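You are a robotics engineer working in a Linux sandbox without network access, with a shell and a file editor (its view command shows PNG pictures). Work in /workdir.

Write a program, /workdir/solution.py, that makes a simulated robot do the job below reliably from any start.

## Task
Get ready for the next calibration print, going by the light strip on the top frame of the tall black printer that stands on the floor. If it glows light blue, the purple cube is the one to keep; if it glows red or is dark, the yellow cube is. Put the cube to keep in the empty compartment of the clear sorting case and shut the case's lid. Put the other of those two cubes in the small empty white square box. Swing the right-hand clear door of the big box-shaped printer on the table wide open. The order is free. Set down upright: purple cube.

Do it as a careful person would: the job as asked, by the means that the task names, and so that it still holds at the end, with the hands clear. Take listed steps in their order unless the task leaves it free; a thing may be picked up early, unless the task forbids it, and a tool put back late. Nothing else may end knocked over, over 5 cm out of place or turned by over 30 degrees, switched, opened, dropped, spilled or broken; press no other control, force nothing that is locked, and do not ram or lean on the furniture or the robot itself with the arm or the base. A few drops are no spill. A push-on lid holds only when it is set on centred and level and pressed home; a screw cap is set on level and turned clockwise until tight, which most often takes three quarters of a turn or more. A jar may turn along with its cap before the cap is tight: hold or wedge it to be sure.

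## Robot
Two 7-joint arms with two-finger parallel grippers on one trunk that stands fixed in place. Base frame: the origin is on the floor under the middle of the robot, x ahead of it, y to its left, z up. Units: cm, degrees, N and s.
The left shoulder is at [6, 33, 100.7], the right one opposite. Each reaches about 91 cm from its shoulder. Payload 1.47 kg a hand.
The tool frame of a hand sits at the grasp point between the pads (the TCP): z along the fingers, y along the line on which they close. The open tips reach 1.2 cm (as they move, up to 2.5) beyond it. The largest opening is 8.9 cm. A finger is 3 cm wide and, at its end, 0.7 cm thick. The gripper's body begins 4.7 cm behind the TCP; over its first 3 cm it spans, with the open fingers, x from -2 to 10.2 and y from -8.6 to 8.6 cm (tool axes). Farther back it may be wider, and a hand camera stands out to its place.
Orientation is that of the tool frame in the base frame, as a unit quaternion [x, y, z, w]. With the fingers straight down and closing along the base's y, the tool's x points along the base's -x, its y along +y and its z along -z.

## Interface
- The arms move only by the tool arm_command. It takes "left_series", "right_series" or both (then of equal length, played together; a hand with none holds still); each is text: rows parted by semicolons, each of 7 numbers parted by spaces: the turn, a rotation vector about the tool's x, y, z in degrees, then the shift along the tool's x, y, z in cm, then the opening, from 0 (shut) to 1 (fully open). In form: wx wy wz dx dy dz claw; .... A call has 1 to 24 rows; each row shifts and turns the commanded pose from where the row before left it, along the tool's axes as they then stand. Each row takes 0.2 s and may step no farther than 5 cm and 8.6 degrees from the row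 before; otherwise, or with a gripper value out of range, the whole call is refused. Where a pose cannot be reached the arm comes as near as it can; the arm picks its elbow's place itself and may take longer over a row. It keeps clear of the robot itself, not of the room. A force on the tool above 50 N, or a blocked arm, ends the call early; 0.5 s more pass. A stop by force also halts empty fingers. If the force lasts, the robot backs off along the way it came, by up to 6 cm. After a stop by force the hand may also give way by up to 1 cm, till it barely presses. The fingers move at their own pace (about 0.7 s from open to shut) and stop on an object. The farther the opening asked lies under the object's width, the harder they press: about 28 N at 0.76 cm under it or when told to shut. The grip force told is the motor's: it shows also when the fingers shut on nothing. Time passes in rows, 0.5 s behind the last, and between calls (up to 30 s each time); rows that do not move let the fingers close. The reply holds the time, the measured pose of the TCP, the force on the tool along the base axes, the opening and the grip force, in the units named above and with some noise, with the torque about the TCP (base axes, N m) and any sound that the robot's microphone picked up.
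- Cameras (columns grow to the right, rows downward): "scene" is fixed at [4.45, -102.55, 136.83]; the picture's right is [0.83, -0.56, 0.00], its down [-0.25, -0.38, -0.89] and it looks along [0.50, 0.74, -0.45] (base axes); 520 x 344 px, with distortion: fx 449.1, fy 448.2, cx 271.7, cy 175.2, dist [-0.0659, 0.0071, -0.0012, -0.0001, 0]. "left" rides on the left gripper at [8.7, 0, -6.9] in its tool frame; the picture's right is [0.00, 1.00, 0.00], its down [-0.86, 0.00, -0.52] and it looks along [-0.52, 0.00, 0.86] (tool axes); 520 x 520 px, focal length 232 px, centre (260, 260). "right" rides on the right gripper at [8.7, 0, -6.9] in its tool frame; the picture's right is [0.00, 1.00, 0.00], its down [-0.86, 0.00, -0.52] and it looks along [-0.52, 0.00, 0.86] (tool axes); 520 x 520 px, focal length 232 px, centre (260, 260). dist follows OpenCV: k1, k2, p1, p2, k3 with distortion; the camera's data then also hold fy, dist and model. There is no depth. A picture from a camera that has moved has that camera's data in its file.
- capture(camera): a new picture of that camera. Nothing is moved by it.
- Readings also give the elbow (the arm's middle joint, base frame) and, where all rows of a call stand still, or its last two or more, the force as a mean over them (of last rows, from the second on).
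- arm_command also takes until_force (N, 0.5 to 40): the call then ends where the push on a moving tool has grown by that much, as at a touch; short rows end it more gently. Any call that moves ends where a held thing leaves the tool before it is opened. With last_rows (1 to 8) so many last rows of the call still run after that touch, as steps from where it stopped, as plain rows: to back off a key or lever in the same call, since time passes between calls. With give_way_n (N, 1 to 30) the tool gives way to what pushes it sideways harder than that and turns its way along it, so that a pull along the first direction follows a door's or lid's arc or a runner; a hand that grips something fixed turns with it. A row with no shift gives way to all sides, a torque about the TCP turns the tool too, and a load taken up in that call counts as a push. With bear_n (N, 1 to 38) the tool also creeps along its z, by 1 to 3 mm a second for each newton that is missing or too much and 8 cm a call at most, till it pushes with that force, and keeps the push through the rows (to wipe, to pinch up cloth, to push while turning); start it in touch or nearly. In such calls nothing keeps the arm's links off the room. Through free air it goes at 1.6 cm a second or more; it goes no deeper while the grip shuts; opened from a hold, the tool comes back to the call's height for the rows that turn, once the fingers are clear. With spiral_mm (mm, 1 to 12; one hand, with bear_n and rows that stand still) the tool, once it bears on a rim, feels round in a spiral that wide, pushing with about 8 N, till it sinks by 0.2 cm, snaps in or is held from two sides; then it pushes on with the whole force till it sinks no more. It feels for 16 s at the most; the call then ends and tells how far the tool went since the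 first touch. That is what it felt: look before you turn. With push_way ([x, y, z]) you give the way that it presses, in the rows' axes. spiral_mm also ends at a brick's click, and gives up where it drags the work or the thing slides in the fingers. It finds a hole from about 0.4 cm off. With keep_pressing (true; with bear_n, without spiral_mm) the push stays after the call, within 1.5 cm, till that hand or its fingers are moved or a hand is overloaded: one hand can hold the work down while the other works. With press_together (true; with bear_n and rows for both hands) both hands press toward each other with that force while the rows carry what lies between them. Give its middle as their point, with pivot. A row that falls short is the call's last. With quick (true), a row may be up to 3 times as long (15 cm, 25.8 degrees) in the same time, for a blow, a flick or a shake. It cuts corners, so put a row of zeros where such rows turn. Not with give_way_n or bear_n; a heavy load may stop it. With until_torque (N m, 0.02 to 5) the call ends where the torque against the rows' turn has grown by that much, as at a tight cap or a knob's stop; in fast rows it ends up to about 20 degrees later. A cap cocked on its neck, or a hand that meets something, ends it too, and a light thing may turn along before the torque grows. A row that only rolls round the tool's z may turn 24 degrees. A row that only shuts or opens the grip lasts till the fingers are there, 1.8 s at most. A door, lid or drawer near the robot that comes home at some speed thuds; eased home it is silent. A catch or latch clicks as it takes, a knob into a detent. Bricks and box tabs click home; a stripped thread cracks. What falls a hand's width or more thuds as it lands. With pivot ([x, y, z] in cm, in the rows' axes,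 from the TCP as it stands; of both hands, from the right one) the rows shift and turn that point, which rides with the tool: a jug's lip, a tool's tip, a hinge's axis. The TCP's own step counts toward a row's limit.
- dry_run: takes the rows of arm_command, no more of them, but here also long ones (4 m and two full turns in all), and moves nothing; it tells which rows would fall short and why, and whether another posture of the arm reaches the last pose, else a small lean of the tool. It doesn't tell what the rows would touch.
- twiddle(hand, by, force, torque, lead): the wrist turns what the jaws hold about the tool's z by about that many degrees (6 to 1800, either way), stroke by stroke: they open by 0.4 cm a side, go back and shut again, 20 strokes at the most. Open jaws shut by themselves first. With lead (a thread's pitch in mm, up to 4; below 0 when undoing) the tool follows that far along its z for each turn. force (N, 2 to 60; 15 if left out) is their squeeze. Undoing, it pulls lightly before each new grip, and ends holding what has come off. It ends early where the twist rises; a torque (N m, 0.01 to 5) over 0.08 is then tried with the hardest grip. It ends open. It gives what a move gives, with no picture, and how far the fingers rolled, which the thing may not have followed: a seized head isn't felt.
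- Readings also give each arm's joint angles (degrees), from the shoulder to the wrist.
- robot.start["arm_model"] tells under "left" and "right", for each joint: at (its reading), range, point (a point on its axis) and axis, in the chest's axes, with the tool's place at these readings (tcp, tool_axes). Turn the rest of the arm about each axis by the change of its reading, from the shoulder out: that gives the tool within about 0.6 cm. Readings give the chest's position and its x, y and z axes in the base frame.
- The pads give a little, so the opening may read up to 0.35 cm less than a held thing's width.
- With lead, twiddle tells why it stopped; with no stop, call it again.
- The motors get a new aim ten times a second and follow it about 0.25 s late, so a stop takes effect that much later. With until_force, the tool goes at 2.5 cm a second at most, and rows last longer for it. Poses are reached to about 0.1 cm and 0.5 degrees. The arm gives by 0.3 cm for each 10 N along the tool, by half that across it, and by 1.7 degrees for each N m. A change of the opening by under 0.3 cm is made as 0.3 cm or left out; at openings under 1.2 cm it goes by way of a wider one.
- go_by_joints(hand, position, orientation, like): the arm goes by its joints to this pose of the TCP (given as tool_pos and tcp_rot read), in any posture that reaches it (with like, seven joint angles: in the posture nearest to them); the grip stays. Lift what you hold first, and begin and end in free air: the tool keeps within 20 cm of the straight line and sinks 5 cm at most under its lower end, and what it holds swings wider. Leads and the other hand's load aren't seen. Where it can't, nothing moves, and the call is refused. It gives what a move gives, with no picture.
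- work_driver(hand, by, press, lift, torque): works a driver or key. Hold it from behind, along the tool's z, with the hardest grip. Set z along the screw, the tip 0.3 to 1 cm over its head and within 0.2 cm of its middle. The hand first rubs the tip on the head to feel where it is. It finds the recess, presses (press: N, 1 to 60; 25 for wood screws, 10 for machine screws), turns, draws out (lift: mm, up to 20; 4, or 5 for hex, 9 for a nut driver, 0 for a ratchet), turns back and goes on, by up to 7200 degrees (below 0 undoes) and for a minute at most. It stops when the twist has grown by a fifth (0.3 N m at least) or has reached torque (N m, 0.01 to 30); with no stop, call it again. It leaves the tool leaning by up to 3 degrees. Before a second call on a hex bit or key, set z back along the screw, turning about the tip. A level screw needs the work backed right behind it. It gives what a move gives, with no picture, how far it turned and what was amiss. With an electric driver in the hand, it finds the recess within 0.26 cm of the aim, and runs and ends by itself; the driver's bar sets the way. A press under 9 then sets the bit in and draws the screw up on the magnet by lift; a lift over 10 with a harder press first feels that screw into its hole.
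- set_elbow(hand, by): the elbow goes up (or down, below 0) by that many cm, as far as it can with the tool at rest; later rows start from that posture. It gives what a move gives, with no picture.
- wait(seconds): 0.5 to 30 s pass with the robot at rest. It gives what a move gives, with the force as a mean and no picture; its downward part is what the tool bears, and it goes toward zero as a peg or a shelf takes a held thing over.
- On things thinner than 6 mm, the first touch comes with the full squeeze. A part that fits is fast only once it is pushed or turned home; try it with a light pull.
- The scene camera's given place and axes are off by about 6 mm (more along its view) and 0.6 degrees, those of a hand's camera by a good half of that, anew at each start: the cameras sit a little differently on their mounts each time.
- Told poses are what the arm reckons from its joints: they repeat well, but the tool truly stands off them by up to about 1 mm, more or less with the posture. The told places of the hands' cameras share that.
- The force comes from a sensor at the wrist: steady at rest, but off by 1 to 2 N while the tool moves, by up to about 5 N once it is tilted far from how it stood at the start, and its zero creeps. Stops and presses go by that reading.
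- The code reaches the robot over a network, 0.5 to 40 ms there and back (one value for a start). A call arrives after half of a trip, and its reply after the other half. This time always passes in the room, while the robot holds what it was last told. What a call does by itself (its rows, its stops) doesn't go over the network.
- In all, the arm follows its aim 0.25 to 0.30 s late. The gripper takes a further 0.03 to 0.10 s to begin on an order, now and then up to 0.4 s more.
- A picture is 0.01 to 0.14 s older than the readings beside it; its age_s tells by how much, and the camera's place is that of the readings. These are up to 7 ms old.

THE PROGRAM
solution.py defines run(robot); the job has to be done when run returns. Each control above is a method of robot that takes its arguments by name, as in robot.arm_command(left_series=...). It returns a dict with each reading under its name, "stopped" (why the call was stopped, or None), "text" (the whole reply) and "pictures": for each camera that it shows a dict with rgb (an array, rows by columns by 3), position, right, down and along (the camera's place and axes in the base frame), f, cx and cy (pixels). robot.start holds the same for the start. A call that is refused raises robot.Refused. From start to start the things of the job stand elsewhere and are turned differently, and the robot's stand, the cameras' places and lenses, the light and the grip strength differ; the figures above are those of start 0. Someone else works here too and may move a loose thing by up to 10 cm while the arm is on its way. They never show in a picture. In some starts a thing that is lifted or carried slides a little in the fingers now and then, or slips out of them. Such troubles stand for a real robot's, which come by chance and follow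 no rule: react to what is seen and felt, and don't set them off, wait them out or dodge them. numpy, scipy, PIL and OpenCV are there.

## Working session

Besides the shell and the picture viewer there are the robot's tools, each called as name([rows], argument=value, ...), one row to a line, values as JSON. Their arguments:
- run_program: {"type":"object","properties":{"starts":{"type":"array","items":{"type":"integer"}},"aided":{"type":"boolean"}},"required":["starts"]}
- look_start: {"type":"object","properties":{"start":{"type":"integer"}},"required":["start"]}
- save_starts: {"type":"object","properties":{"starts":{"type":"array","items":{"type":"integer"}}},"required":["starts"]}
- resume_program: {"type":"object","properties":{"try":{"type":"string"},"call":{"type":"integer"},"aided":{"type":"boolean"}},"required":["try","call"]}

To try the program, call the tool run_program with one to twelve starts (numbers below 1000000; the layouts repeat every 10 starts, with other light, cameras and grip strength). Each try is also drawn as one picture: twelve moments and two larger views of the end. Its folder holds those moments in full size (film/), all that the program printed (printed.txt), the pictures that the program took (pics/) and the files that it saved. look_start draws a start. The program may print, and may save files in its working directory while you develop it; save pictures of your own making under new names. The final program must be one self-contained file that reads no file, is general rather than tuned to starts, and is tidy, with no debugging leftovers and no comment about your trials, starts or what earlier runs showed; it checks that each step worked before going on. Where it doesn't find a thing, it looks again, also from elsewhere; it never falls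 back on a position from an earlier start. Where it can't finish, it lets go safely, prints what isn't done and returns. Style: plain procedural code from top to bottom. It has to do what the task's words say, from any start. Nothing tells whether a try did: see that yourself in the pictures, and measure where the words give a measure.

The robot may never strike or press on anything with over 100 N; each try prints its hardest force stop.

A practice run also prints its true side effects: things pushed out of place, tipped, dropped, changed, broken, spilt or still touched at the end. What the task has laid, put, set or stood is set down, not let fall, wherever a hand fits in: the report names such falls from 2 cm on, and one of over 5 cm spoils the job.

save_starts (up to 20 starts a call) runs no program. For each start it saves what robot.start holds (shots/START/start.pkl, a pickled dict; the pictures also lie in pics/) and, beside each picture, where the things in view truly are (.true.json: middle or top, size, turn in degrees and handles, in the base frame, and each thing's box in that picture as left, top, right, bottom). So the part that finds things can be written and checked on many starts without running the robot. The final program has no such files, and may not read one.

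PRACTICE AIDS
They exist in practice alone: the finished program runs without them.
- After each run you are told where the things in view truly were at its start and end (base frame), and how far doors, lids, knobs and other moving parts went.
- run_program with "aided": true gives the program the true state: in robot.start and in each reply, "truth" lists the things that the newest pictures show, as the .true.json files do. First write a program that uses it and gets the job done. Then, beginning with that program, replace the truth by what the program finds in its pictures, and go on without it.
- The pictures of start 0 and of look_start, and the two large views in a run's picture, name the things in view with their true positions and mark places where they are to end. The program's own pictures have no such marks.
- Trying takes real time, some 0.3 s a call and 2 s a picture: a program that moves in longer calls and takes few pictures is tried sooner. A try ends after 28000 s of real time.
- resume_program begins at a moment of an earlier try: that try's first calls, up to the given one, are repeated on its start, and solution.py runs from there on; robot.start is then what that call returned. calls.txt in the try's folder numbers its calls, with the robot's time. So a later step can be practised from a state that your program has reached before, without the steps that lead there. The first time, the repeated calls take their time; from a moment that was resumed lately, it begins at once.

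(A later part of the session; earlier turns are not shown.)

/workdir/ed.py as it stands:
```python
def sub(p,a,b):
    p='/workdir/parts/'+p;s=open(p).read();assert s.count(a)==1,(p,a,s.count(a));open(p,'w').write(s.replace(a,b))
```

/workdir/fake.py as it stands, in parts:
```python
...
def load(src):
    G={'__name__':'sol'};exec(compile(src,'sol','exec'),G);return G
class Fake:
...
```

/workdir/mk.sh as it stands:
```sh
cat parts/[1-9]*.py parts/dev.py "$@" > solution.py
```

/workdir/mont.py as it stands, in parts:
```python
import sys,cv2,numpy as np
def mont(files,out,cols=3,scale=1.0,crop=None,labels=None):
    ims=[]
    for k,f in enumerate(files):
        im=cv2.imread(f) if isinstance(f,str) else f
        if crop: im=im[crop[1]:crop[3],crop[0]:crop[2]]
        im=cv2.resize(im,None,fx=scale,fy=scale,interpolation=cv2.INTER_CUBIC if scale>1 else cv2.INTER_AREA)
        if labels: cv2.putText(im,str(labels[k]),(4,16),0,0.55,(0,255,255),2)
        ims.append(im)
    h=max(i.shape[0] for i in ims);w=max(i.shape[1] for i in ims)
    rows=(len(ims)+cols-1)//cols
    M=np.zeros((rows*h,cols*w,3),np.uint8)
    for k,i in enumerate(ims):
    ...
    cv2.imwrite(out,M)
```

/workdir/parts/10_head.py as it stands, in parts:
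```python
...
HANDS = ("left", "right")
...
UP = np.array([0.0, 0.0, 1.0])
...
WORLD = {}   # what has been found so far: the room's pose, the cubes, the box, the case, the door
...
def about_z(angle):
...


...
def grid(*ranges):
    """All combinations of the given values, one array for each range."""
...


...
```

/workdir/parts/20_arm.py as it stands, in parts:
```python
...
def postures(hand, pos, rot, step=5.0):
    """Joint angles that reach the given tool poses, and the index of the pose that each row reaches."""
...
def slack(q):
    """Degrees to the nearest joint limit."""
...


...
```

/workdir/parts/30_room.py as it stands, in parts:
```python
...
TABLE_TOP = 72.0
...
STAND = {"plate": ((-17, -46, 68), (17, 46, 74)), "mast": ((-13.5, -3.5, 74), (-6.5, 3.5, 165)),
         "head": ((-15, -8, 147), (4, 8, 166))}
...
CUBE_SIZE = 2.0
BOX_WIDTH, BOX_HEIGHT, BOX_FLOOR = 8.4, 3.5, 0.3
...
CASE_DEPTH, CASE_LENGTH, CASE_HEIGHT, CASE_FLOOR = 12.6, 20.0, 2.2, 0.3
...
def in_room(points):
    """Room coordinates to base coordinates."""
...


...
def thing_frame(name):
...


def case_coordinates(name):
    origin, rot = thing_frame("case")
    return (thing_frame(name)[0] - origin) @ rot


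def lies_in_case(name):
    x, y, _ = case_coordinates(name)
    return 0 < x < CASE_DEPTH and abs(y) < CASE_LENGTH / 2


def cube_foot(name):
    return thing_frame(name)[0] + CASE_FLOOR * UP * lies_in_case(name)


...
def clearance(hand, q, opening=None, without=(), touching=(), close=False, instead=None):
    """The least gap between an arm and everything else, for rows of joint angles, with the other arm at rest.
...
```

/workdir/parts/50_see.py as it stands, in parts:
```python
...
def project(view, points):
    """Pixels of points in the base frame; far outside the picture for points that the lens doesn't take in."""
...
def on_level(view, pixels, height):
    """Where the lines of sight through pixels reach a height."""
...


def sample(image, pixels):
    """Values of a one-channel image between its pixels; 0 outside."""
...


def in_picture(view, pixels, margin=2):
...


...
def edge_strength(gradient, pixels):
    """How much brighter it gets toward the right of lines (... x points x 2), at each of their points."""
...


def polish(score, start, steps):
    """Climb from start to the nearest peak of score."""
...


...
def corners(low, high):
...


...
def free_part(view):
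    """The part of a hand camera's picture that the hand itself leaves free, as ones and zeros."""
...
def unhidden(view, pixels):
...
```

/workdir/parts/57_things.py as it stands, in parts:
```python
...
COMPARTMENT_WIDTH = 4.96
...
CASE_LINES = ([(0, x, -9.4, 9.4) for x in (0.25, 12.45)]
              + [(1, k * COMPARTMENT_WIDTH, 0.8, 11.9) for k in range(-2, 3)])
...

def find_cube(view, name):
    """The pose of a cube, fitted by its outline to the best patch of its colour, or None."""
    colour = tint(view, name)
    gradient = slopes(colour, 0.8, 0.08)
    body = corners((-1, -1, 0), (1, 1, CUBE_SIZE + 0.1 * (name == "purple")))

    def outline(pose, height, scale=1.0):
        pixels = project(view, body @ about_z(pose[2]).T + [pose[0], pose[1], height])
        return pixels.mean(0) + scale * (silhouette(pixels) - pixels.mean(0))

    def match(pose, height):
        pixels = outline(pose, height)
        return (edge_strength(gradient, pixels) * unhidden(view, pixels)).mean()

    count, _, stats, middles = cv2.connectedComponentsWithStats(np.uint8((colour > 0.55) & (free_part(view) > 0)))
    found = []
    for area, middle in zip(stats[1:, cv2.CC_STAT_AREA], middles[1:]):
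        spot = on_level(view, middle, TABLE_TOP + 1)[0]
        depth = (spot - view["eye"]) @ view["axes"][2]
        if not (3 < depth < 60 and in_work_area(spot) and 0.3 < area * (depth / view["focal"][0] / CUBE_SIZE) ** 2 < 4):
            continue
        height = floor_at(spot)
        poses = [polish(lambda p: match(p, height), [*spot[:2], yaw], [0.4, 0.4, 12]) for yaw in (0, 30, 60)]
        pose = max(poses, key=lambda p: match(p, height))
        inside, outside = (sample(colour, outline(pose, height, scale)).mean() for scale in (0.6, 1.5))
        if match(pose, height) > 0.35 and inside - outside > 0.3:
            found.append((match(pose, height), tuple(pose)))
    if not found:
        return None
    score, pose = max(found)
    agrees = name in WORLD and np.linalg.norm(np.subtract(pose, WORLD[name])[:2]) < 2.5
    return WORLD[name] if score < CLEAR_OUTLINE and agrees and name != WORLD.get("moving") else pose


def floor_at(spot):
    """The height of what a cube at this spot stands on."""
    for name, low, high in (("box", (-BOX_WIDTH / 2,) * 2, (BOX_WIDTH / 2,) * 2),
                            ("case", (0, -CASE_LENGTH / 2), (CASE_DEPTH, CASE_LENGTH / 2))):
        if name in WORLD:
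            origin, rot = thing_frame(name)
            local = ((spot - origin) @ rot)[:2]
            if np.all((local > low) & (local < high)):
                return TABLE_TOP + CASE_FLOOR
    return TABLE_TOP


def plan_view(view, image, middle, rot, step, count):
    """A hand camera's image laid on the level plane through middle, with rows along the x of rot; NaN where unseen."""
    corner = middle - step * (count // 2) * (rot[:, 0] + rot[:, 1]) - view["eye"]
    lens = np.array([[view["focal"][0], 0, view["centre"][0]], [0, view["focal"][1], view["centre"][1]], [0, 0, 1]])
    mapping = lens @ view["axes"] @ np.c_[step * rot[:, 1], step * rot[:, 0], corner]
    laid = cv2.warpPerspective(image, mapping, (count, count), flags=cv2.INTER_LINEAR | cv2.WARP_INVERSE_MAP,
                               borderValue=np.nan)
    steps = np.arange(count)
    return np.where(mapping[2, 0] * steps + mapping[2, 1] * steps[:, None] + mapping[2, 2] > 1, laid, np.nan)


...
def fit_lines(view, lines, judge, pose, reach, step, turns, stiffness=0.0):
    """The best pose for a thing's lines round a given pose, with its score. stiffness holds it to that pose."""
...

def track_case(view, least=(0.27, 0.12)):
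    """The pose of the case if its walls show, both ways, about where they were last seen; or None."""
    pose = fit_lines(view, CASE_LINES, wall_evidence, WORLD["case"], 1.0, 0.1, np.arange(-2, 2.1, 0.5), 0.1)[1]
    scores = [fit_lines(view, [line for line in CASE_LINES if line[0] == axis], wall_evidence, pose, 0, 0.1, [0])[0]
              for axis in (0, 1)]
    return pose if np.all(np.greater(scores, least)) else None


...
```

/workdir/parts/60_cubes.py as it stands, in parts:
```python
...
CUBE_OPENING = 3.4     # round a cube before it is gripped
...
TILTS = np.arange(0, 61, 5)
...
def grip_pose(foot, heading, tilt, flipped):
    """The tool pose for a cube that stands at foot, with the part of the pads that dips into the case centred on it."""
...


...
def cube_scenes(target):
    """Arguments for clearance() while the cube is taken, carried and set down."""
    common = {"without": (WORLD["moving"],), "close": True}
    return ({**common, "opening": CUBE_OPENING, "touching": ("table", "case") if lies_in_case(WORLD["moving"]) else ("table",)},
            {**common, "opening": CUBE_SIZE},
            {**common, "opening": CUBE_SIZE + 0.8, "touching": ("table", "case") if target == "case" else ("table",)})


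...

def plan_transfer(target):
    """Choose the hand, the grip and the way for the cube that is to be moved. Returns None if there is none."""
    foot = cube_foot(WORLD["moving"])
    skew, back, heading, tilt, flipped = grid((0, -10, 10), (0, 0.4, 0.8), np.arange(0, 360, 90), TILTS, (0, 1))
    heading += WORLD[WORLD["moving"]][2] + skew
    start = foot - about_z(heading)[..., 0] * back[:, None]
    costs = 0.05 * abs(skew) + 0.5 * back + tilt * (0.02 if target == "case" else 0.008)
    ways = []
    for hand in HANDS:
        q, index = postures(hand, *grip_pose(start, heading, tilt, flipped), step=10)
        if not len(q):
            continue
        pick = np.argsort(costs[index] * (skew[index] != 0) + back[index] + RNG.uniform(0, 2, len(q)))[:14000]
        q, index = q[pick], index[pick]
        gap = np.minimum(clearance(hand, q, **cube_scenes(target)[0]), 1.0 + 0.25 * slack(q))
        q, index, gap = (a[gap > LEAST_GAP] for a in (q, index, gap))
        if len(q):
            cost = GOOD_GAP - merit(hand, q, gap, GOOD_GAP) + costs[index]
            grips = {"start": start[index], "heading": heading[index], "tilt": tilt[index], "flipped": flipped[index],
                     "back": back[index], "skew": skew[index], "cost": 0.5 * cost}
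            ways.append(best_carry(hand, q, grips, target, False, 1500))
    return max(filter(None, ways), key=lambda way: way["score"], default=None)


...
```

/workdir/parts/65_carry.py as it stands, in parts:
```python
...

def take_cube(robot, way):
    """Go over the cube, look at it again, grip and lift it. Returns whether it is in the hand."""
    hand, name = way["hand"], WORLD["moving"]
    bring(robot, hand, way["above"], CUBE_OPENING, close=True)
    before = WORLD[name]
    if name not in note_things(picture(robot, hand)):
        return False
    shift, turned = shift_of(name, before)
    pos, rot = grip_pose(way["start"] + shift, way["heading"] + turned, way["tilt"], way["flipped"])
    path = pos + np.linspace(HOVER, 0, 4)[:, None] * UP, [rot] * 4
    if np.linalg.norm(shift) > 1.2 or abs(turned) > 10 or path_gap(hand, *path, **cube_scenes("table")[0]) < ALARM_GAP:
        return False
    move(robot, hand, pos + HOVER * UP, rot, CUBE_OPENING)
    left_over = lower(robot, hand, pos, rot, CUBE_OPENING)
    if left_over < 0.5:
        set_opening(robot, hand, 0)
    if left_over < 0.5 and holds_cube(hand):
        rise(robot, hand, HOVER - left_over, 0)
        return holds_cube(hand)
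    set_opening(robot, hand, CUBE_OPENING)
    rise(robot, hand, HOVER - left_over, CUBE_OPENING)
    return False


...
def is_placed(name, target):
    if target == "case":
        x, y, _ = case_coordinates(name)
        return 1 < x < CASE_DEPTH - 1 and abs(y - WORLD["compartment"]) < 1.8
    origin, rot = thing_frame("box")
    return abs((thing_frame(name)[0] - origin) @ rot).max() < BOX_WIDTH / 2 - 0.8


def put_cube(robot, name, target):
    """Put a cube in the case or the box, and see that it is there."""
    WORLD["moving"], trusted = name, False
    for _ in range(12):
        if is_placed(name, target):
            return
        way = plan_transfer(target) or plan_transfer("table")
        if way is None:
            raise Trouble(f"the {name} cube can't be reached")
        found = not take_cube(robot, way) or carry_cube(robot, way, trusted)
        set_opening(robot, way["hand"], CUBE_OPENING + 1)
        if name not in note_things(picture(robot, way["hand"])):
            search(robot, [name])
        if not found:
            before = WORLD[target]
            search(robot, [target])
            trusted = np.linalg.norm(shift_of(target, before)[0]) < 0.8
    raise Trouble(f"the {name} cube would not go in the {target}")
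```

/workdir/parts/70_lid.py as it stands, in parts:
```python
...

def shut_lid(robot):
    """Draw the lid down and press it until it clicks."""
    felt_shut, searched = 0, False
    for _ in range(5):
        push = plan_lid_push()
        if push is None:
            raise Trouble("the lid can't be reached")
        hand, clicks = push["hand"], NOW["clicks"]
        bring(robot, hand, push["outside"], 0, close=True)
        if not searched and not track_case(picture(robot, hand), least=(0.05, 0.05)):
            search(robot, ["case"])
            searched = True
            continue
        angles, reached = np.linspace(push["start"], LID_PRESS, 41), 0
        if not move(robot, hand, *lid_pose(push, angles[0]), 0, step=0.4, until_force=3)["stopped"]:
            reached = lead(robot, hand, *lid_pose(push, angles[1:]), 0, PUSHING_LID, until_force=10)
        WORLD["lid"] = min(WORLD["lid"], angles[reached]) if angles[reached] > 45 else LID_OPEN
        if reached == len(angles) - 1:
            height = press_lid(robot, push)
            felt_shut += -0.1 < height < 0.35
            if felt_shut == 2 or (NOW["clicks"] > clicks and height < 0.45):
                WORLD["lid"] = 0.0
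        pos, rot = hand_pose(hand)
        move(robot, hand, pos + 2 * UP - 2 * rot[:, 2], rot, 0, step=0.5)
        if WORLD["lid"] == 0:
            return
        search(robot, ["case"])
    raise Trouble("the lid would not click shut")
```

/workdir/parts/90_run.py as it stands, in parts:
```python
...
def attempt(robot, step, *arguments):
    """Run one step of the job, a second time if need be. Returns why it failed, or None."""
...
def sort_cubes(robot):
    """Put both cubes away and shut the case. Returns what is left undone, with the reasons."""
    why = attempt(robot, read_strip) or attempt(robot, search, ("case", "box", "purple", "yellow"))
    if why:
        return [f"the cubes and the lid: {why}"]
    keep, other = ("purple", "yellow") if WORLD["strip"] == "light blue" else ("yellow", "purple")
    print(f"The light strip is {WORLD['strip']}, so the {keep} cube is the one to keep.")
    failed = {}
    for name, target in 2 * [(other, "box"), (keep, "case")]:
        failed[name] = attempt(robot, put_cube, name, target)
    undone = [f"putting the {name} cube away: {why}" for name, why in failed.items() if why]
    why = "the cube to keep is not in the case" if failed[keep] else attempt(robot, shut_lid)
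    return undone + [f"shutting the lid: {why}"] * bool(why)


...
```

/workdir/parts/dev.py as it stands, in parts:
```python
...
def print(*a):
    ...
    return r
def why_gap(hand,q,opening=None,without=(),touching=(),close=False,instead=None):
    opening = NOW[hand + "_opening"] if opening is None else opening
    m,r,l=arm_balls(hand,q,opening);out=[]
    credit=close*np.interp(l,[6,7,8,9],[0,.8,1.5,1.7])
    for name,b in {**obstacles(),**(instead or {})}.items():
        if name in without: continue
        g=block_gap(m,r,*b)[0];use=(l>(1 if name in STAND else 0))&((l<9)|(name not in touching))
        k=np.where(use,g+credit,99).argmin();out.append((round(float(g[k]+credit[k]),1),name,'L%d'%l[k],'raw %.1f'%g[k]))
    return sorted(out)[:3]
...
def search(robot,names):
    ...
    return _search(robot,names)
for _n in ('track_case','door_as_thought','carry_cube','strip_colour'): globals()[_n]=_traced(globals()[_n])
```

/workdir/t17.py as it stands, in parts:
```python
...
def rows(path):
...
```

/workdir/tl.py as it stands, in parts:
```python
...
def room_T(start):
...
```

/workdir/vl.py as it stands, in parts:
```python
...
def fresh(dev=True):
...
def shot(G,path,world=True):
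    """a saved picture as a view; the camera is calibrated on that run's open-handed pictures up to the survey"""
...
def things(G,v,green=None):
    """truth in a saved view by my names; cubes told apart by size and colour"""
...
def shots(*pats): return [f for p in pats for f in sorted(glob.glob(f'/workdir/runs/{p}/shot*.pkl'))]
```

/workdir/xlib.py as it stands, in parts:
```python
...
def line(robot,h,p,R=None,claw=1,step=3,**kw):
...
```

View /workdir/v/a.png

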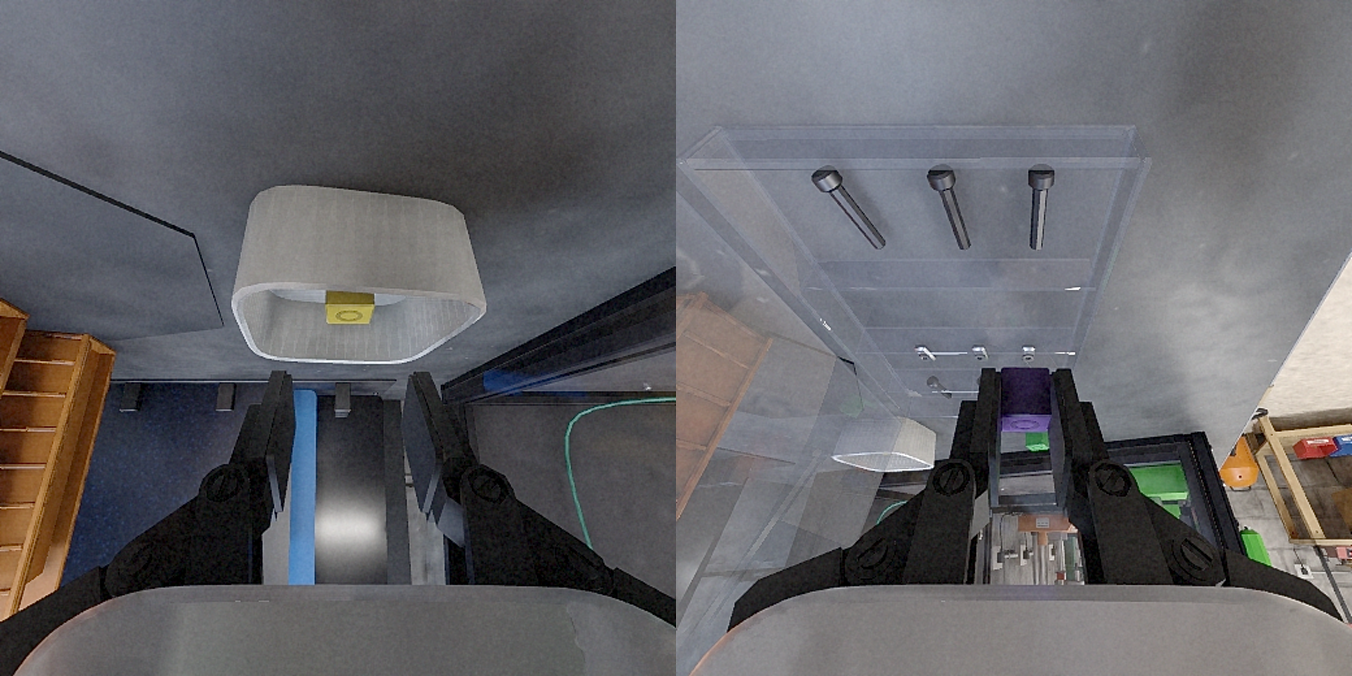

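```bash
cd /workdir && cat > t43.py <<'E'
from vl import *
G=fresh();globals().update({k:G[k] for k in G if not k.startswith('__')})
rng=np.random.default_rng(1);rows=[]
def sc(v,prior):
    pose = fit_lines(v, CASE_LINES, wall_evidence, prior, 1.0, 0.1, np.arange(-2, 2.1, 0.5), 0.1)[1]
    return [fit_lines(v, [line for line in CASE_LINES if line[0] == axis], wall_evidence, pose, 0, 0.1, [0])[0] for axis in (0, 1)],pose
for f in shots(*sys.argv[1:]):
    v=shot(G,f)
    if v['who'] not in('carry_cube','shut_lid') or 'case' not in WORLD: continue
    T=things(G,v)
    if 'case' not in T: continue
    if v['who']=='carry_cube' and not lies_in_case(WORLD['moving']): continue
    c=T['case'][:3];s,p=sc(v,tuple(c+rng.normal(0,.12,3)));F=[]
    for k in range(12):
        a=rng.uniform(0,6.3);d=rng.uniform(3,10);F.append(sc(v,tuple(c+[d*np.cos(a),d*np.sin(a),rng.normal(0,3)]))[0])
    F=np.array(F);rows.append(F)
    print(f[14:-4],v['who'],np.array(s),'err',np.subtract(p,c),'false: max sum',F[F.sum(1).argmax()],'max min',F[F.min(1).argmax()],flush=True)
E
python3 t43.py '01[2345]*' | cut -c1-150
```

```text
012_start4/shot07 carry_cube [0.41 0.24] err [-0.08 -0.18  0.04] false: max sum [0.2  0.16] max min [0.2  0.16]
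012_start4/shot09 shut_lid [0.22 0.18] err [ 0.05 -0.06 -0.08] false: max sum [0.05 0.21] max min [0.05 0.21]
012_start5/shot09 carry_cube [0.29 0.13] err [0.03 0.04 0.09] false: max sum [0.28 0.02] max min [0.15 0.14]
012_start5/shot11 shut_lid [0.09 0.11] err [0.05 0.1  0.08] false: max sum [0.05 0.05] max min [0.05 0.05]
013_start20/shot09 carry_cube [0.38 0.22] err [-0.17 -0.08  0.36] false: max sum [0.25 0.19] max min [0.25 0.19]
013_start20/shot11 shut_lid [0.1 0.2] err [-0.14 -0.08  0.31] false: max sum [0.04 0.23] max min [0.07 0.12]
013_start21/shot07 carry_cube [0.35 0.23] err [-0.1  -0.11  0.05] false: max sum [0.14 0.17] max min [0.14 0.17]
013_start21/shot09 shut_lid [0.09 0.1 ] err [-0.08  0.04 -0.29] false: max sum [0.02 0.13] max min [0.03 0.06]
013_start22/shot11 carry_cube [0.34 0.26] err [-0.02 -0.02  0.46] false: max sum [0.41 0.23] max min [0.41 0.23]
013_start22/shot13 shut_lid [0.12 0.16] err [0.15 0.14 0.11] false: max sum [0.08 0.13] max min [0.08 0.13]
013_start23/shot09 carry_cube [0.45 0.22] err [0.08 0.1  0.07] false: max sum [0.14 0.19] max min [0.14 0.19]
013_start23/shot11 shut_lid [0.16 0.21] err [-0.04  0.12 -0.07] false: max sum [0.04 0.08] max min [0.04 0.08]
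013_start26/shot09 carry_cube [0.37 0.21] err [-0.04 -0.19  0.  ] false: max sum [0.21 0.01] max min [0.06 0.06]
013_start26/shot11 shut_lid [0.21 0.26] err [ 0.1  -0.03 -0.14] false: max sum [0.08 0.31] max min [0.2  0.17]
013_start27/shot09 carry_cube [0.4  0.23] err [-0.07 -0.04  0.59] false: max sum [0.23 0.03] max min [0.12 0.13]
013_start27/shot11 shut_lid [0.26 0.32] err [ 0.04 -0.13  0.61] false: max sum [0.19 0.35] max min [0.19 0.35]
013_start28/shot07 carry_cube [0.37 0.2 ] err [0.01 0.11 0.09] false: max sum [0.1  0.14] max min [0.1  0.14]
013_start28/shot09 shut_lid [0.2  0.28] err [ 0.02  0.   -0.03] false: max sum [0.25 0.18] max min [0.25 0.18]
013_start29/shot07 carry_cube [0.54 0.31] err [0.13 0.21 0.43] false: max sum [0.2  0.01] max min [0.09 0.03]
013_start29/shot09 shut_lid [0.24 0.33] err [ 0.3  -0.03  0.57] false: max sum [0.06 0.31] max min [0.06 0.31]
014_start30/shot09 carry_cube [0.38 0.25] err [-0.08  0.01  0.73] false: max sum [0.18 0.22] max min [0.18 0.22]
014_start30/shot11 shut_lid [0.19 0.29] err [ 0.08 -0.14  0.5 ] false: max sum [0.04 0.32] max min [0.11 0.16]
015_start31/shot07 carry_cube [0.32 0.23] err [-0.19  0.03  0.61] false: max sum [0.35 0.06] max min [0.17 0.15]
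015_start31/shot09 shut_lid [0.08 0.12] err [ 0.6  -0.21  0.27] false: max sum [0.07 0.11] max min [0.07 0.11]
015_start32/shot07 carry_cube [0.4  0.21] err [-0.13 -0.13 -0.02] false: max sum [0.15 0.11] max min [0.15 0.11]
015_start32/shot09 shut_lid [0.17 0.21] err [-0.08  0.1  -0.14] false: max sum [0.08 0.26] max min [0.11 0.19]
015_start33/shot07 carry_cube [0.53 0.26] err [-0.    0.09 -0.31] false: max sum [0.41 0.01] max min [0.15 0.15]
015_start33/shot09 shut_lid [0.31 0.16] err [-0.18  0.11 -0.51] false: max sum [0.24 0.14] max min [0.24 0.14]
015_start34/shot06 carry_cube [0.38 0.25] err [-0.2  -0.05  0.36] false: max sum [0.41 0.22] max min [0.41 0.22]
015_start34/shot08 shut_lid [0.55 0.41] err [0.06 0.07 0.05] false: max sum [0.32 0.17] max min [0.32 0.17]
015_start35/shot07 carry_cube [0.36 0.07] err [-0.06 -0.15 -0.09] false: max sum [0.34 0.1 ] max min [0.34 0.1 ]
015_start35/shot11 carry_cube [0.33 0.22] err [-0.08 -0.02  0.35] false: max sum [0.14 0.25] max min [0.14 0.25]
015_start35/shot13 shut_lid [0.06 0.05] err [-0.04  0.08  0.09] false: max sum [0.07 0.  ] max min [0.02 0.04]
```

```bash
cd /workdir && python3 - <<'E'
import sys;sys.path.insert(0,'/workdir')
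from ed import sub
sub('57_things.py','least=(0.27, 0.12)','least=(0.27, 0.08)')
sub('57_things.py','''    def match(pose, height):
        pixels = outline(pose, height)
        return (edge_strength(gradient, pixels) * unhidden(view, pixels)).mean()
''','''    def match(pose, height, window):
        pixels = outline(pose, height)
        return (edge_strength(gradient, pixels) * sample(window, pixels)).mean()
''')
sub('57_things.py','''        height = floor_at(spot)
        poses = [polish(lambda p: match(p, height), [*spot[:2], yaw], [0.4, 0.4, 12]) for yaw in (0, 30, 60)]
        pose = max(poses, key=lambda p: match(p, height))
        inside, outside = (sample(colour, outline(pose, height, scale)).mean() for scale in (0.6, 1.5))
        if match(pose, height) > 0.35 and inside - outside > 0.3:
            found.append((match(pose, height), tuple(pose)))
''','''        height, window = TABLE_TOP + CASE_FLOOR * over_case(spot), free_part(view)
        if sample(mouth, middle[None])[0] > 0.5:
            height, window = TABLE_TOP + BOX_FLOOR, window * mouth
            spot = on_level(view, middle, height + 0.8 * CUBE_SIZE)[0]
        poses = [polish(lambda p: match(p, height, window), [*spot[:2], yaw], [0.4, 0.4, 12]) for yaw in (0, 30, 60)]
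        score, pose = max((match(pose, height, window), tuple(pose)) for pose in poses)
        inside, outside = (sample(colour, outline(pose, height, scale)).mean() for scale in (0.6, 1.5))
        if score > 0.35 and inside - outside > 0.3:
            found.append((score, pose))
''')
sub('57_things.py','''    found = []
    for area,''','''    mouth, found = box_mouth(view), []
    for area,''')
s=open('parts/57_things.py').read();i=s.index('def floor_at(');j=s.index('def plan_view(')
s=s[:i]+s[j:]
s=s.replace('''def find_cube(''','''def box_mouth(view):
    """The part of a picture that shows the inside of the box, as ones and zeros."""
    mouth = np.zeros(view["brightness"].shape, np.float32)
    if "box" in WORLD:
        (origin, rot), half = thing_frame("box"), BOX_WIDTH / 2 - 0.5
        pixels = project(view, origin + corners((-half, -half, BOX_HEIGHT), (half, half, BOX_HEIGHT)) @ rot.T)
        if in_picture(view, pixels, -500).all():
            cv2.fillConvexPoly(mouth, cv2.convexHull(np.int32(pixels)), 1)
    return mouth


def find_cube(''')
open('parts/57_things.py','w').write(s)
sub('30_room.py','''def case_coordinates(name):
    origin, rot = thing_frame("case")
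    return (thing_frame(name)[0] - origin) @ rot


def lies_in_case(name):
    x, y, _ = case_coordinates(name)
    return 0 < x < CASE_DEPTH and abs(y) < CASE_LENGTH / 2


def cube_foot(name):
    return thing_frame(name)[0] + CASE_FLOOR * UP * lies_in_case(name)
''','''def relative_to(name, point):
    origin, rot = thing_frame(name)
    return (point - origin) @ rot


def over_case(point):
    x, y, _ = relative_to("case", point) if "case" in WORLD else np.zeros(3)
    return 0 < x < CASE_DEPTH and abs(y) < CASE_LENGTH / 2


def over_box(point):
    return abs(relative_to("box", point)[:2]).max() < BOX_WIDTH / 2


def cube_foot(name):
    spot = thing_frame(name)[0]
    return spot + UP * (CASE_FLOOR * over_case(spot) + BOX_FLOOR * over_box(spot))
''')
sub('60_cubes.py','''    return ({**common, "opening": CUBE_OPENING, "touching": ("table", "case") if lies_in_case(WORLD["moving"]) else ("table",)},
''','''    from_case = over_case(cube_foot(WORLD["moving"]))
    return ({**common, "opening": CUBE_OPENING, "touching": ("table", "case") if from_case else ("table",)},
''')
sub('65_carry.py','''    if target == "case":
        x, y, _ = case_coordinates(name)
        return 1 < x < CASE_DEPTH - 1 and abs(y - WORLD["compartment"]) < 1.8
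    origin, rot = thing_frame("box")
    return abs((thing_frame(name)[0] - origin) @ rot).max() < BOX_WIDTH / 2 - 0.8
''','''    foot = cube_foot(name)
    if target == "box":
        return over_box(foot)
    return over_case(foot) and abs(relative_to("case", foot)[1] - WORLD["compartment"]) < COMPARTMENT_WIDTH / 2
''')
E
cat > t44.py <<'E'
from vl import *
G=fresh();globals().update({k:G[k] for k in G if not k.startswith('__')})
for f in shots(*sys.argv[1:]):
    v=shot(G,f)
    if v['who'] not in('put_cube','search','survey','take_cube') or 'box' not in WORLD: continue
    T=things(G,v)
    if 'yellow' not in T or not over_box(np.array([*T['yellow'][:2],72])): continue
    WORLD['moving']='yellow';p=find_cube(v,'yellow')
    print(f[14:-4],v['who'],p and np.subtract(p,T['yellow'][:3])[:2],end=' | ')
E
python3 t44.py '01[2345]*'
```

```text
012_start4/shot05 put_cube [ 0.14 -0.06] | 012_start4/shot06 take_cube None | 012_start4/shot08 put_cube None | 012_start5/shot05 put_cube [0.03 0.14] | 012_start5/shot06 take_cube None | 012_start5/shot07 put_cube None | 012_start5/shot08 take_cube [0.38 0.24] | 012_start5/shot10 put_cube None | 013_start20/shot07 put_cube [-0.03  0.02] | 013_start20/shot08 take_cube None | 013_start20/shot10 put_cube None | 013_start21/shot05 put_cube [0.16 0.12] | 013_start21/shot06 take_cube None | 013_start21/shot08 put_cube None | 013_start22/shot09 put_cube [0.08 0.18] | 013_start22/shot10 take_cube None | 013_start22/shot12 put_cube None | 013_start23/shot05 put_cube [0.16 0.19] | 013_start23/shot06 take_cube None | 013_start23/shot07 put_cube None | 013_start23/shot08 take_cube [0.32 0.22] | 013_start23/shot10 put_cube None | 013_start26/shot07 put_cube [0.12 0.11] | 013_start26/shot08 take_cube None | 013_start26/shot10 put_cube None | 013_start27/shot07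 put_cube [0.33 0.1 ] | 013_start27/shot08 take_cube None | 013_start27/shot10 put_cube None | 013_start28/shot05 put_cube [-0.06  0.27] | 013_start28/shot06 take_cube [0.63 0.52] | 013_start28/shot08 put_cube None | 013_start29/shot05 put_cube [0.   0.01] | 013_start29/shot06 take_cube None | 013_start29/shot08 put_cube None | 014_start30/shot07 put_cube [0.39 0.09] | 014_start30/shot08 take_cube None | 014_start30/shot10 put_cube None | 015_start31/shot05 put_cube [0.14 0.07] | 015_start31/shot06 take_cube None | 015_start31/shot08 put_cube None | 015_start32/shot05 put_cube [-0.07  0.23] | 015_start32/shot06 take_cube None | 015_start32/shot08 put_cube None | 015_start33/shot05 put_cube [-0.12 -0.08] | 015_start33/shot06 take_cube [0.05 0.03] | 015_start33/shot08 put_cube None | 015_start35/shot05 put_cube [0.44 0.14] | 015_start35/shot06 take_cube None | 015_start35/shot08 put_cube None | 015_start35/shot09 search [0.39 0.18] | 015_start35/shot10 take_cube None | 015_start35/shot12 put_cube None | 
```

```bash
cd /workdir && python3 - <<'E'
import sys;sys.path.insert(0,'/workdir')
from ed import sub
sub('65_carry.py','''    WORLD["moving"], trusted = name, False
''','''    WORLD["moving"], trusted = name, False
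    if is_placed(name, target):
        search(robot, [name])
''')
sub('90_run.py','''    failed = {}
    for name, target in 2 * [(other, "box"), (keep, "case")]:
        failed[name] = attempt(robot, put_cube, name, target)
''','''    failed = {}
    for name, target in 2 * [(other, "box"), (keep, "case")]:   # one cube may be in the other's way
        if failed.get(name, True):
            failed[name] = attempt(robot, put_cube, name, target)
''')
E
cat > lay.py <<'E'
from vl import *
def layouts():
    if os.path.exists('/workdir/lay.pkl'): return pickle.load(open('/workdir/lay.pkl','rb'))
    G=fresh();L={}
    for f in shots('01[2345]*'):
        i=int(f.split('start')[1].split('/')[0])%10
        if i in L: continue
        v=shot(G,f)
        if v['who'] not in('survey','search'): continue
        T=things(G,v)
        if len(T)==5: L[i]={k:tuple(t[:3]) for k,t in T.items()}
    pickle.dump(L,open('/workdir/lay.pkl','wb'));return L
def setup(i,rng=None):
    G=fresh();R=fake.Fake(G,i);W=G['WORLD'];W.update(room=tl.STAND[i%10],door=0.,lid=100.);W['hinge']=G['in_room'](G['DOOR_HINGE'])
    G['fold_arms'](R);W.update(layouts()[i%10]);W['compartment']=G['COMPARTMENTS'][2];return G,R
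if __name__=='__main__':
    for i,l in sorted(layouts().items()):
        R,T=tl.room_T(i);print(i,{k:np.r_[((np.r_[p[:2],0]-T)@R)[:2],(p[2]-tl.STAND[i][2])%90].round(1).tolist() for k,p in l.items() if k!='case'})
E
python3 lay.py
cat > t45.py <<'E'
from lay import *
rng=np.random.default_rng(0)
for i in map(int,sys.argv[1:]):
    G,R=setup(i);W=G['WORLD'];L=layouts()[i];out=[]
    for rep in range(4):
        W['room']=tuple(np.add(tl.STAND[i],rng.normal(0,[.25,.25,.1])))
        for k in L: W[k]=tuple(np.add(L[k],rng.normal(0,[.15,.15,0.5 if k=='case' else 3])))
        for cube,t in (('yellow','box'),('purple','case')):
            W['moving']=cube
            for t in (t,'table'):
                w=G['plan_transfer'](t)
                if w: break
            out.append('%s>%s'%(cube[0],w and '%s %s t%d g%.1f'%(t[0],w['hand'][0],w['tilt'],w['gaps'].min())))
            W[cube]=(*W['box'][:2],0)
    print(i,' | '.join(out),flush=True)
E
(python3 t45.py 0 1 2 3 4 > o1.txt &  python3 t45.py 5 6 7 8 9 > o2.txt; wait); cat o1.txt o2.txt
```

```text
0 {'purple': [63.4, -29.2, 86.0], 'yellow': [67.0, -32.4, 87.0], 'box': [86.3, -32.1, 64.0], 'green': [72.0, -28.0, 0.0]}
1 {'purple': [71.2, -31.6, 56.0], 'yellow': [62.7, -25.4, 6.0], 'box': [82.8, -25.6, 67.0], 'green': [72.0, -28.0, 0.0]}
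2 {'purple': [63.7, -34.2, 52.0], 'yellow': [67.2, -23.6, 57.0], 'box': [85.0, -27.7, 31.0], 'green': [72.0, -27.9, 0.0]}
3 {'purple': [78.0, -32.9, 52.0], 'yellow': [78.9, -26.7, 60.0], 'box': [87.2, -32.2, 20.0], 'green': [72.0, -28.0, 0.0]}
4 {'purple': [63.3, -32.1, 58.0], 'yellow': [68.2, -24.7, 30.0], 'box': [85.9, -28.0, 87.0], 'green': [72.0, -28.0, 0.0]}
5 {'purple': [74.2, -22.2, 64.0], 'yellow': [79.6, -23.8, 34.0], 'box': [86.9, -34.5, 82.0], 'green': [72.0, -28.0, 0.0]}
6 {'purple': [61.3, -32.2, 68.0], 'yellow': [80.1, -32.2, 72.0], 'box': [84.1, -24.9, 5.0], 'green': [72.0, -28.0, 0.0]}
7 {'purple': [71.5, -32.0, 26.0], 'yellow': [66.4, -30.5, 14.0], 'box': [86.9, -30.8, 26.0], 'green': [72.0, -28.0, 0.0]}
8 {'purple': [69.2, -31.9, 76.0], 'yellow': [64.4, -31.2, 58.0], 'box': [87.7, -27.7, 25.0], 'green': [72.0, -28.0, 0.0]}
9 {'purple': [61.2, -32.1, 33.0], 'yellow': [68.9, -24.2, 57.0], 'box': [83.8, -30.1, 87.0], 'green': [72.0, -28.0, 0.0]}
0 y>b r t20 g2.6 | p>c r t0 g3.8 | y>b r t20 g2.5 | p>c r t0 g3.8 | y>b r t20 g2.5 | p>c r t0 g3.8 | y>b r t20 g2.5 | p>c r t0 g3.8
1 y>b r t30 g2.2 | p>c r t10 g3.9 | y>b r t30 g2.2 | p>c r t0 g3.6 | y>b r t30 g2.2 | p>c r t0 g3.5 | y>b r t30 g2.4 | p>c r t5 g3.9
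2 y>b l t30 g2.5 | p>c l t0 g3.8 | y>b l t25 g2.6 | p>c l t5 g3.9 | y>b l t30 g2.5 | p>c l t0 g3.8 | y>b l t25 g2.6 | p>c l t0 g3.8
3 y>b r t10 g2.6 | p>c r t0 g3.1 | y>b r t15 g2.6 | p>c r t0 g3.8 | y>b r t10 g2.6 | p>c r t0 g3.4 | y>b r t5 g2.6 | p>c r t0 g3.8
4 y>b r t25 g2.4 | p>c r t5 g3.7 | y>b r t20 g2.5 | p>c r t0 g3.2 | y>b r t25 g2.4 | p>c r t0 g3.3 | y>b r t25 g2.5 | p>c r t0 g3.3
5 y>b r t45 g2.3 | p>c r t25 g2.7 | y>b r t45 g2.2 | p>c r t25 g2.9 | y>b r t45 g2.0 | p>c r t25 g2.9 | y>b r t45 g2.0 | p>c r t25 g2.8
6 y>b r t20 g2.2 | p>c r t0 g3.8 | y>b r t20 g2.4 | p>c r t5 g3.5 | y>b r t35 g2.2 | p>c r t0 g3.8 | y>t r t15 g3.5 | p>c r t5 g3.5
7 y>b r t35 g2.5 | p>c r t0 g3.6 | y>b r t35 g2.5 | p>c r t0 g3.8 | y>b r t35 g2.4 | p>c r t0 g3.3 | y>b r t35 g2.4 | p>c r t0 g3.8
8 y>b r t30 g2.5 | p>c r t0 g3.8 | y>b r t25 g2.5 | p>c r t0 g3.8 | y>b r t30 g2.5 | p>c r t0 g3.8 | y>b r t30 g2.5 | p>c r t5 g3.1
9 y>b r t20 g2.6 | p>c r t0 g3.8 | y>b r t20 g2.6 | p>c r t0 g3.8 | y>b r t20 g2.5 | p>c r t0 g3.8 | y>b r t20 g2.6 | p>c r t0 g3.8
```

```bash
cd /workdir && cat > t46.py <<'E'
from lay import *
rng=np.random.default_rng(int(sys.argv[1]))
for i in map(int,sys.argv[2:]):
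    G,R=setup(i);W=G['WORLD'];L=layouts()[i];bad=[];n=0;two=0
    while n<24:
        W.update(L);cube,t=(('yellow','box'),('purple','case'))[n%2]
        if cube=='purple': W['yellow']=(*W['box'][:2],0)
        a=rng.uniform(0,6.3);d=rng.uniform(4,10);p=np.array([L[cube][0]+d*np.cos(a),L[cube][1]+d*np.sin(a),73])
        gap=min(G['block_gap'](p[None,None],np.zeros(1),*b)[0,0] for k,b in G['obstacles']().items() if k not in('table',cube))
        if gap<2 or G['over_box'](p): continue
        n+=1;W[cube]=(p[0],p[1],L[cube][2]+rng.normal(0,15));W['moving']=cube
        if not G['plan_transfer'](t):
            two+=1
            if not G['plan_transfer']('table'): bad.append((cube[0],G['to_room'](p)[:2].round(1).tolist(),round((W[cube][2]-W['room'][2])%90),round(float(gap),1)))
    print(i,'via table',two-len(bad),'bad',bad,flush=True)
E
(python3 t46.py 0 0 1 2 3 4 > o1.txt &  python3 t46.py 1 5 6 7 8 9 > o2.txt; wait); cat o1.txt o2.txt; grep -h MOVED runs/01[2-5]*/log.txt | head
```

```text
0 via table 0 bad []
1 via table 0 bad []
2 via table 0 bad []
3 via table 0 bad []
4 via table 0 bad []
5 via table 2 bad [('y', [74.6, -30.5], 17, 2.2), ('y', [84.8, -27.7], 45, 2.2), ('p', [82.1, -26.4], 62, 3.5), ('y', [88.1, -25.2], 38, 5.1)]
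6 via table 0 bad [('y', [87.0, -31.5], 84, 2.6), ('y', [79.4, -39.8], 78, 2.4), ('y', [85.6, -40.1], 76, 7.4)]
7 via table 0 bad []
8 via table 0 bad []
9 via table 0 bad []
MOVED t=50 yellow [  53.6   62.6 -168. ] -> [  55.1   54.  -169. ] 0 73.0
MOVED t=74 purple [ 68.  -37.9  52. ] -> [ 69.  -30.6  57. ] 0 73.1
MOVED t=49 yellow [ 66.4 -25.5 -76. ] -> [ 63.7 -20.5 -77. ] 0 73.0
MOVED t=136 yellow [ 95.06 -34.27  72.08] [ 92.79 -34.32  90.72]
```

```bash
cd /workdir && cat > t47.py <<'E'
from lay import *
C={5:[('y', [74.6, -30.5], 17), ('y', [84.8, -27.7], 45), ('p', [82.1, -26.4], 62), ('y', [88.1, -25.2], 38)],6:[('y', [87.0, -31.5], 84), ('y', [79.4, -39.8], 78), ('y', [85.6, -40.1], 76)]}
src=fresh();import re
from t48h import why_src
for i in C:
    G,R=setup(i);exec(why_src,G);globals().update({k:G[k] for k in G if not k.startswith('__')});L=layouts()[i]
    for c,p,yaw in C[i]:
        WORLD.update(L);c={'y':'yellow','p':'purple'}[c]
        if c=='purple': WORLD['yellow']=(*WORLD['box'][:2],0)
        WORLD[c]=(*in_room([*p,0])[:2],yaw);WORLD['moving']=c;foot=cube_foot(c);print(i,c,p,yaw,bool(plan_transfer('table')))
        for skew in (0,10,20,30):
            sg,back, heading, tilt, flipped = grid((-1,1), (0, 0.4, 0.8), np.arange(0, 360, 90), np.arange(0,76,5), (0, 1))
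            heading += yaw+skew*sg
            start = foot - about_z(heading)[..., 0] * back[:, None];best=(-9,)
            for hand in HANDS:
                q,index=postures(hand,*grip_pose(start,heading,tilt,flipped),step=15)
                if not len(q): continue
                gap=np.minimum(clearance(hand,q,**cube_scenes('table')[0]),1+.25*slack(q));k=gap.argmax();n=index[k]
                best=max(best,(round(float(gap[k]),1),hand,int((gap>1.8).sum()),float(back[n]),int(heading[n]%360),int(tilt[n]),int(flipped[n]),why_gap(hand,q[k],**cube_scenes('table')[0])[:2]))
            print('    ',skew,best)
E
cat > t48h.py <<'E'
s=open('/workdir/parts/dev.py').read();why_src=s[s.index('def why_gap'):s.index('_LOG=[]')]
E
python3 t47.py
```

```text
5 yellow [74.6, -30.5] 17 False
     0 (1.6, 'right', 0, 0.0, 17, 45, 1, [(1.6, 'green', 'L9', 'raw -0.1'), (3.7, 'delta side 2', 'L4', 'raw 3.7')])
     10 (1.8, 'right', 0, 0.4, 297, 10, 1, [(1.8, 'printer', 'L6', 'raw 1.8'), (2.3, 'green', 'L9', 'raw 0.6')])
     20 (2.7, 'right', 14, 0.4, 307, 5, 1, [(2.7, 'green', 'L9', 'raw 1.0'), (3.3, 'printer', 'L6', 'raw 3.3')])
     30 (2.7, 'right', 107, 0.4, 317, 10, 1, [(2.7, 'printer', 'L6', 'raw 2.7'), (3.1, 'green', 'L9', 'raw 1.4')])
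5 yellow [84.8, -27.7] 45 False
     0 (1.2, 'right', 0, 0.8, 45, 55, 1, [(1.2, 'box wall 2', 'L9', 'raw -0.5'), (1.4, 'box wall 3', 'L8', 'raw -0.1')])
     10 (1.2, 'right', 0, 0.0, 35, 40, 0, [(1.2, 'box wall 2', 'L9', 'raw -0.5'), (1.3, 'box corner 2', 'L9', 'raw -0.4')])
     20 (1.1, 'right', 0, 0.0, 25, 40, 1, [(1.1, 'box wall 2', 'L9', 'raw -0.6'), (1.3, 'box corner 2', 'L9', 'raw -0.4')])
     30 (1.0, 'right', 0, 0.0, 15, 50, 1, [(1.0, 'box corner 2', 'L9', 'raw -0.7'), (1.0, 'box wall 2', 'L9', 'raw -0.7')])
5 purple [82.1, -26.4] 62 False
     0 (-3.5, 'right', 0, 0.8, 332, 25, 0, [(-3.5, 'printer', 'L6', 'raw -3.5'), (-0.5, 'right hinges', 'L5', 'raw -0.5')])
     10 (1.9, 'right', 2, 0.0, 52, 40, 0, [(1.9, 'box corner 2', 'L8', 'raw 0.4'), (1.9, 'box wall 2', 'L8', 'raw 0.4')])
     20 (2.0, 'right', 74, 0.8, 42, 55, 1, [(2.0, 'box corner 2', 'L9', 'raw 0.3'), (2.0, 'box wall 2', 'L9', 'raw 0.3')])
     30 (2.2, 'right', 71, 0.4, 32, 60, 1, [(2.2, 'box corner 2', 'L9', 'raw 0.5'), (2.2, 'box wall 2', 'L9', 'raw 0.5')])
5 yellow [88.1, -25.2] 38 False
     0 (-9,)
     10 (1.6, 'right', 0, 0.8, 28, 55, 1, [(1.6, 'box corner 2', 'L7', 'raw 0.8'), (1.6, 'box wall 2', 'L8', 'raw 0.1')])
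     20 (1.2, 'right', 0, 0.0, 18, 55, 1, [(1.6, 'box corner 2', 'L7', 'raw 0.8'), (1.6, 'box wall 2', 'L7', 'raw 0.8')])
     30 (0.7, 'right', 0, 0.8, 8, 50, 1, [(0.7, 'printer', 'L8', 'raw -0.8'), (1.2, 'delta side 2', 'L3', 'raw 1.2')])
6 yellow [87.0, -31.5] 84 False
     0 (1.2, 'right', 0, 0.0, 354, 40, 1, [(1.2, 'box wall 2', 'L9', 'raw -0.5'), (1.6, 'box corner 2', 'L9', 'raw -0.1')])
     10 (1.2, 'right', 0, 0.0, 344, 35, 0, [(1.2, 'box wall 2', 'L9', 'raw -0.5'), (1.3, 'box corner 2', 'L9', 'raw -0.4')])
     20 (1.4, 'right', 0, 0.8, 14, 30, 0, [(1.4, 'box wall 2', 'L9', 'raw -0.3'), (2.3, 'box corner 2', 'L9', 'raw 0.6')])
     30 (1.7, 'right', 0, 0.8, 24, 30, 0, [(1.7, 'box wall 2', 'L9', 'raw -0.0'), (2.6, 'box corner 2', 'L9', 'raw 0.9')])
6 yellow [79.4, -39.8] 78 False
     0 (1.3, 'right', 0, 0.0, 348, 55, 1, [(1.3, 'lid', 'L9', 'raw -0.4'), (1.5, 'case', 'L9', 'raw -0.2')])
     10 (1.3, 'right', 0, 0.8, 338, 45, 1, [(1.3, 'case', 'L9', 'raw -0.4'), (1.5, 'lid', 'L9', 'raw -0.2')])
     20 (1.4, 'right', 0, 0.8, 328, 40, 0, [(1.4, 'case', 'L9', 'raw -0.3'), (1.7, 'lid', 'L9', 'raw -0.0')])
     30 (2.0, 'right', 7, 0.8, 288, 20, 0, [(2.0, 'case', 'L9', 'raw 0.3'), (2.4, 'lid', 'L7', 'raw 1.6')])
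6 yellow [85.6, -40.1] 76 False
     0 (-0.5, 'right', 0, 0.8, 346, 60, 1, [(-0.5, 'lid', 'L7', 'raw -1.3'), (1.2, 'delta side 2', 'L3', 'raw 1.2')])
     10 (0.6, 'right', 0, 0.8, 336, 60, 1, [(0.6, 'lid', 'L8', 'raw -0.9'), (1.2, 'right hinges', 'L5', 'raw 1.2')])
     20 (1.5, 'right', 0, 0.8, 326, 60, 1, [(1.5, 'lid', 'L8', 'raw 0.0'), (1.8, 'right hinges', 'L5', 'raw 1.8')])
     30 (2.2, 'right', 18, 0.8, 316, 45, 1, [(2.2, 'lid', 'L8', 'raw 0.7'), (2.6, 'printer', 'L6', 'raw 2.6')])
```

```bash
cd /workdir && python3 - <<'E'
import sys;sys.path.insert(0,'/workdir')
from ed import sub
sub('60_cubes.py','grid((0, -10, 10), (0, 0.4, 0.8), np.arange(0, 360, 90), TILTS, (0, 1))','grid(skews, (0, 0.4, 0.8), np.arange(0, 360, 90), TILTS, (0, 1))')
sub('60_cubes.py','''def plan_transfer(target):
    """Choose the hand, the grip and the way for the cube that is to be moved. Returns None if there is none."""''','''def plan_transfer(target, skews=(0, -10, 10)):
    """Choose the hand, the grip and the way for the cube that is to be moved. Returns None if there is none.

    skews are the angles by which the jaws may stand off the cube's faces; they square it as they shut.
    """''')
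sub('65_carry.py','''way = plan_transfer(target) or plan_transfer("table")''','''way = plan_transfer(target) or plan_transfer("table") or plan_transfer("table", skews=(-28, -20, 20, 28))''')
E
cat > x5.py <<'E'
_pt=plan_transfer
def plan_transfer(target,skews=None): return _pt(target,(-28,28))
def shut_lid(robot): pass
def open_door(robot): pass
E
sh mk.sh x5.py
```

```text
(no output)
```

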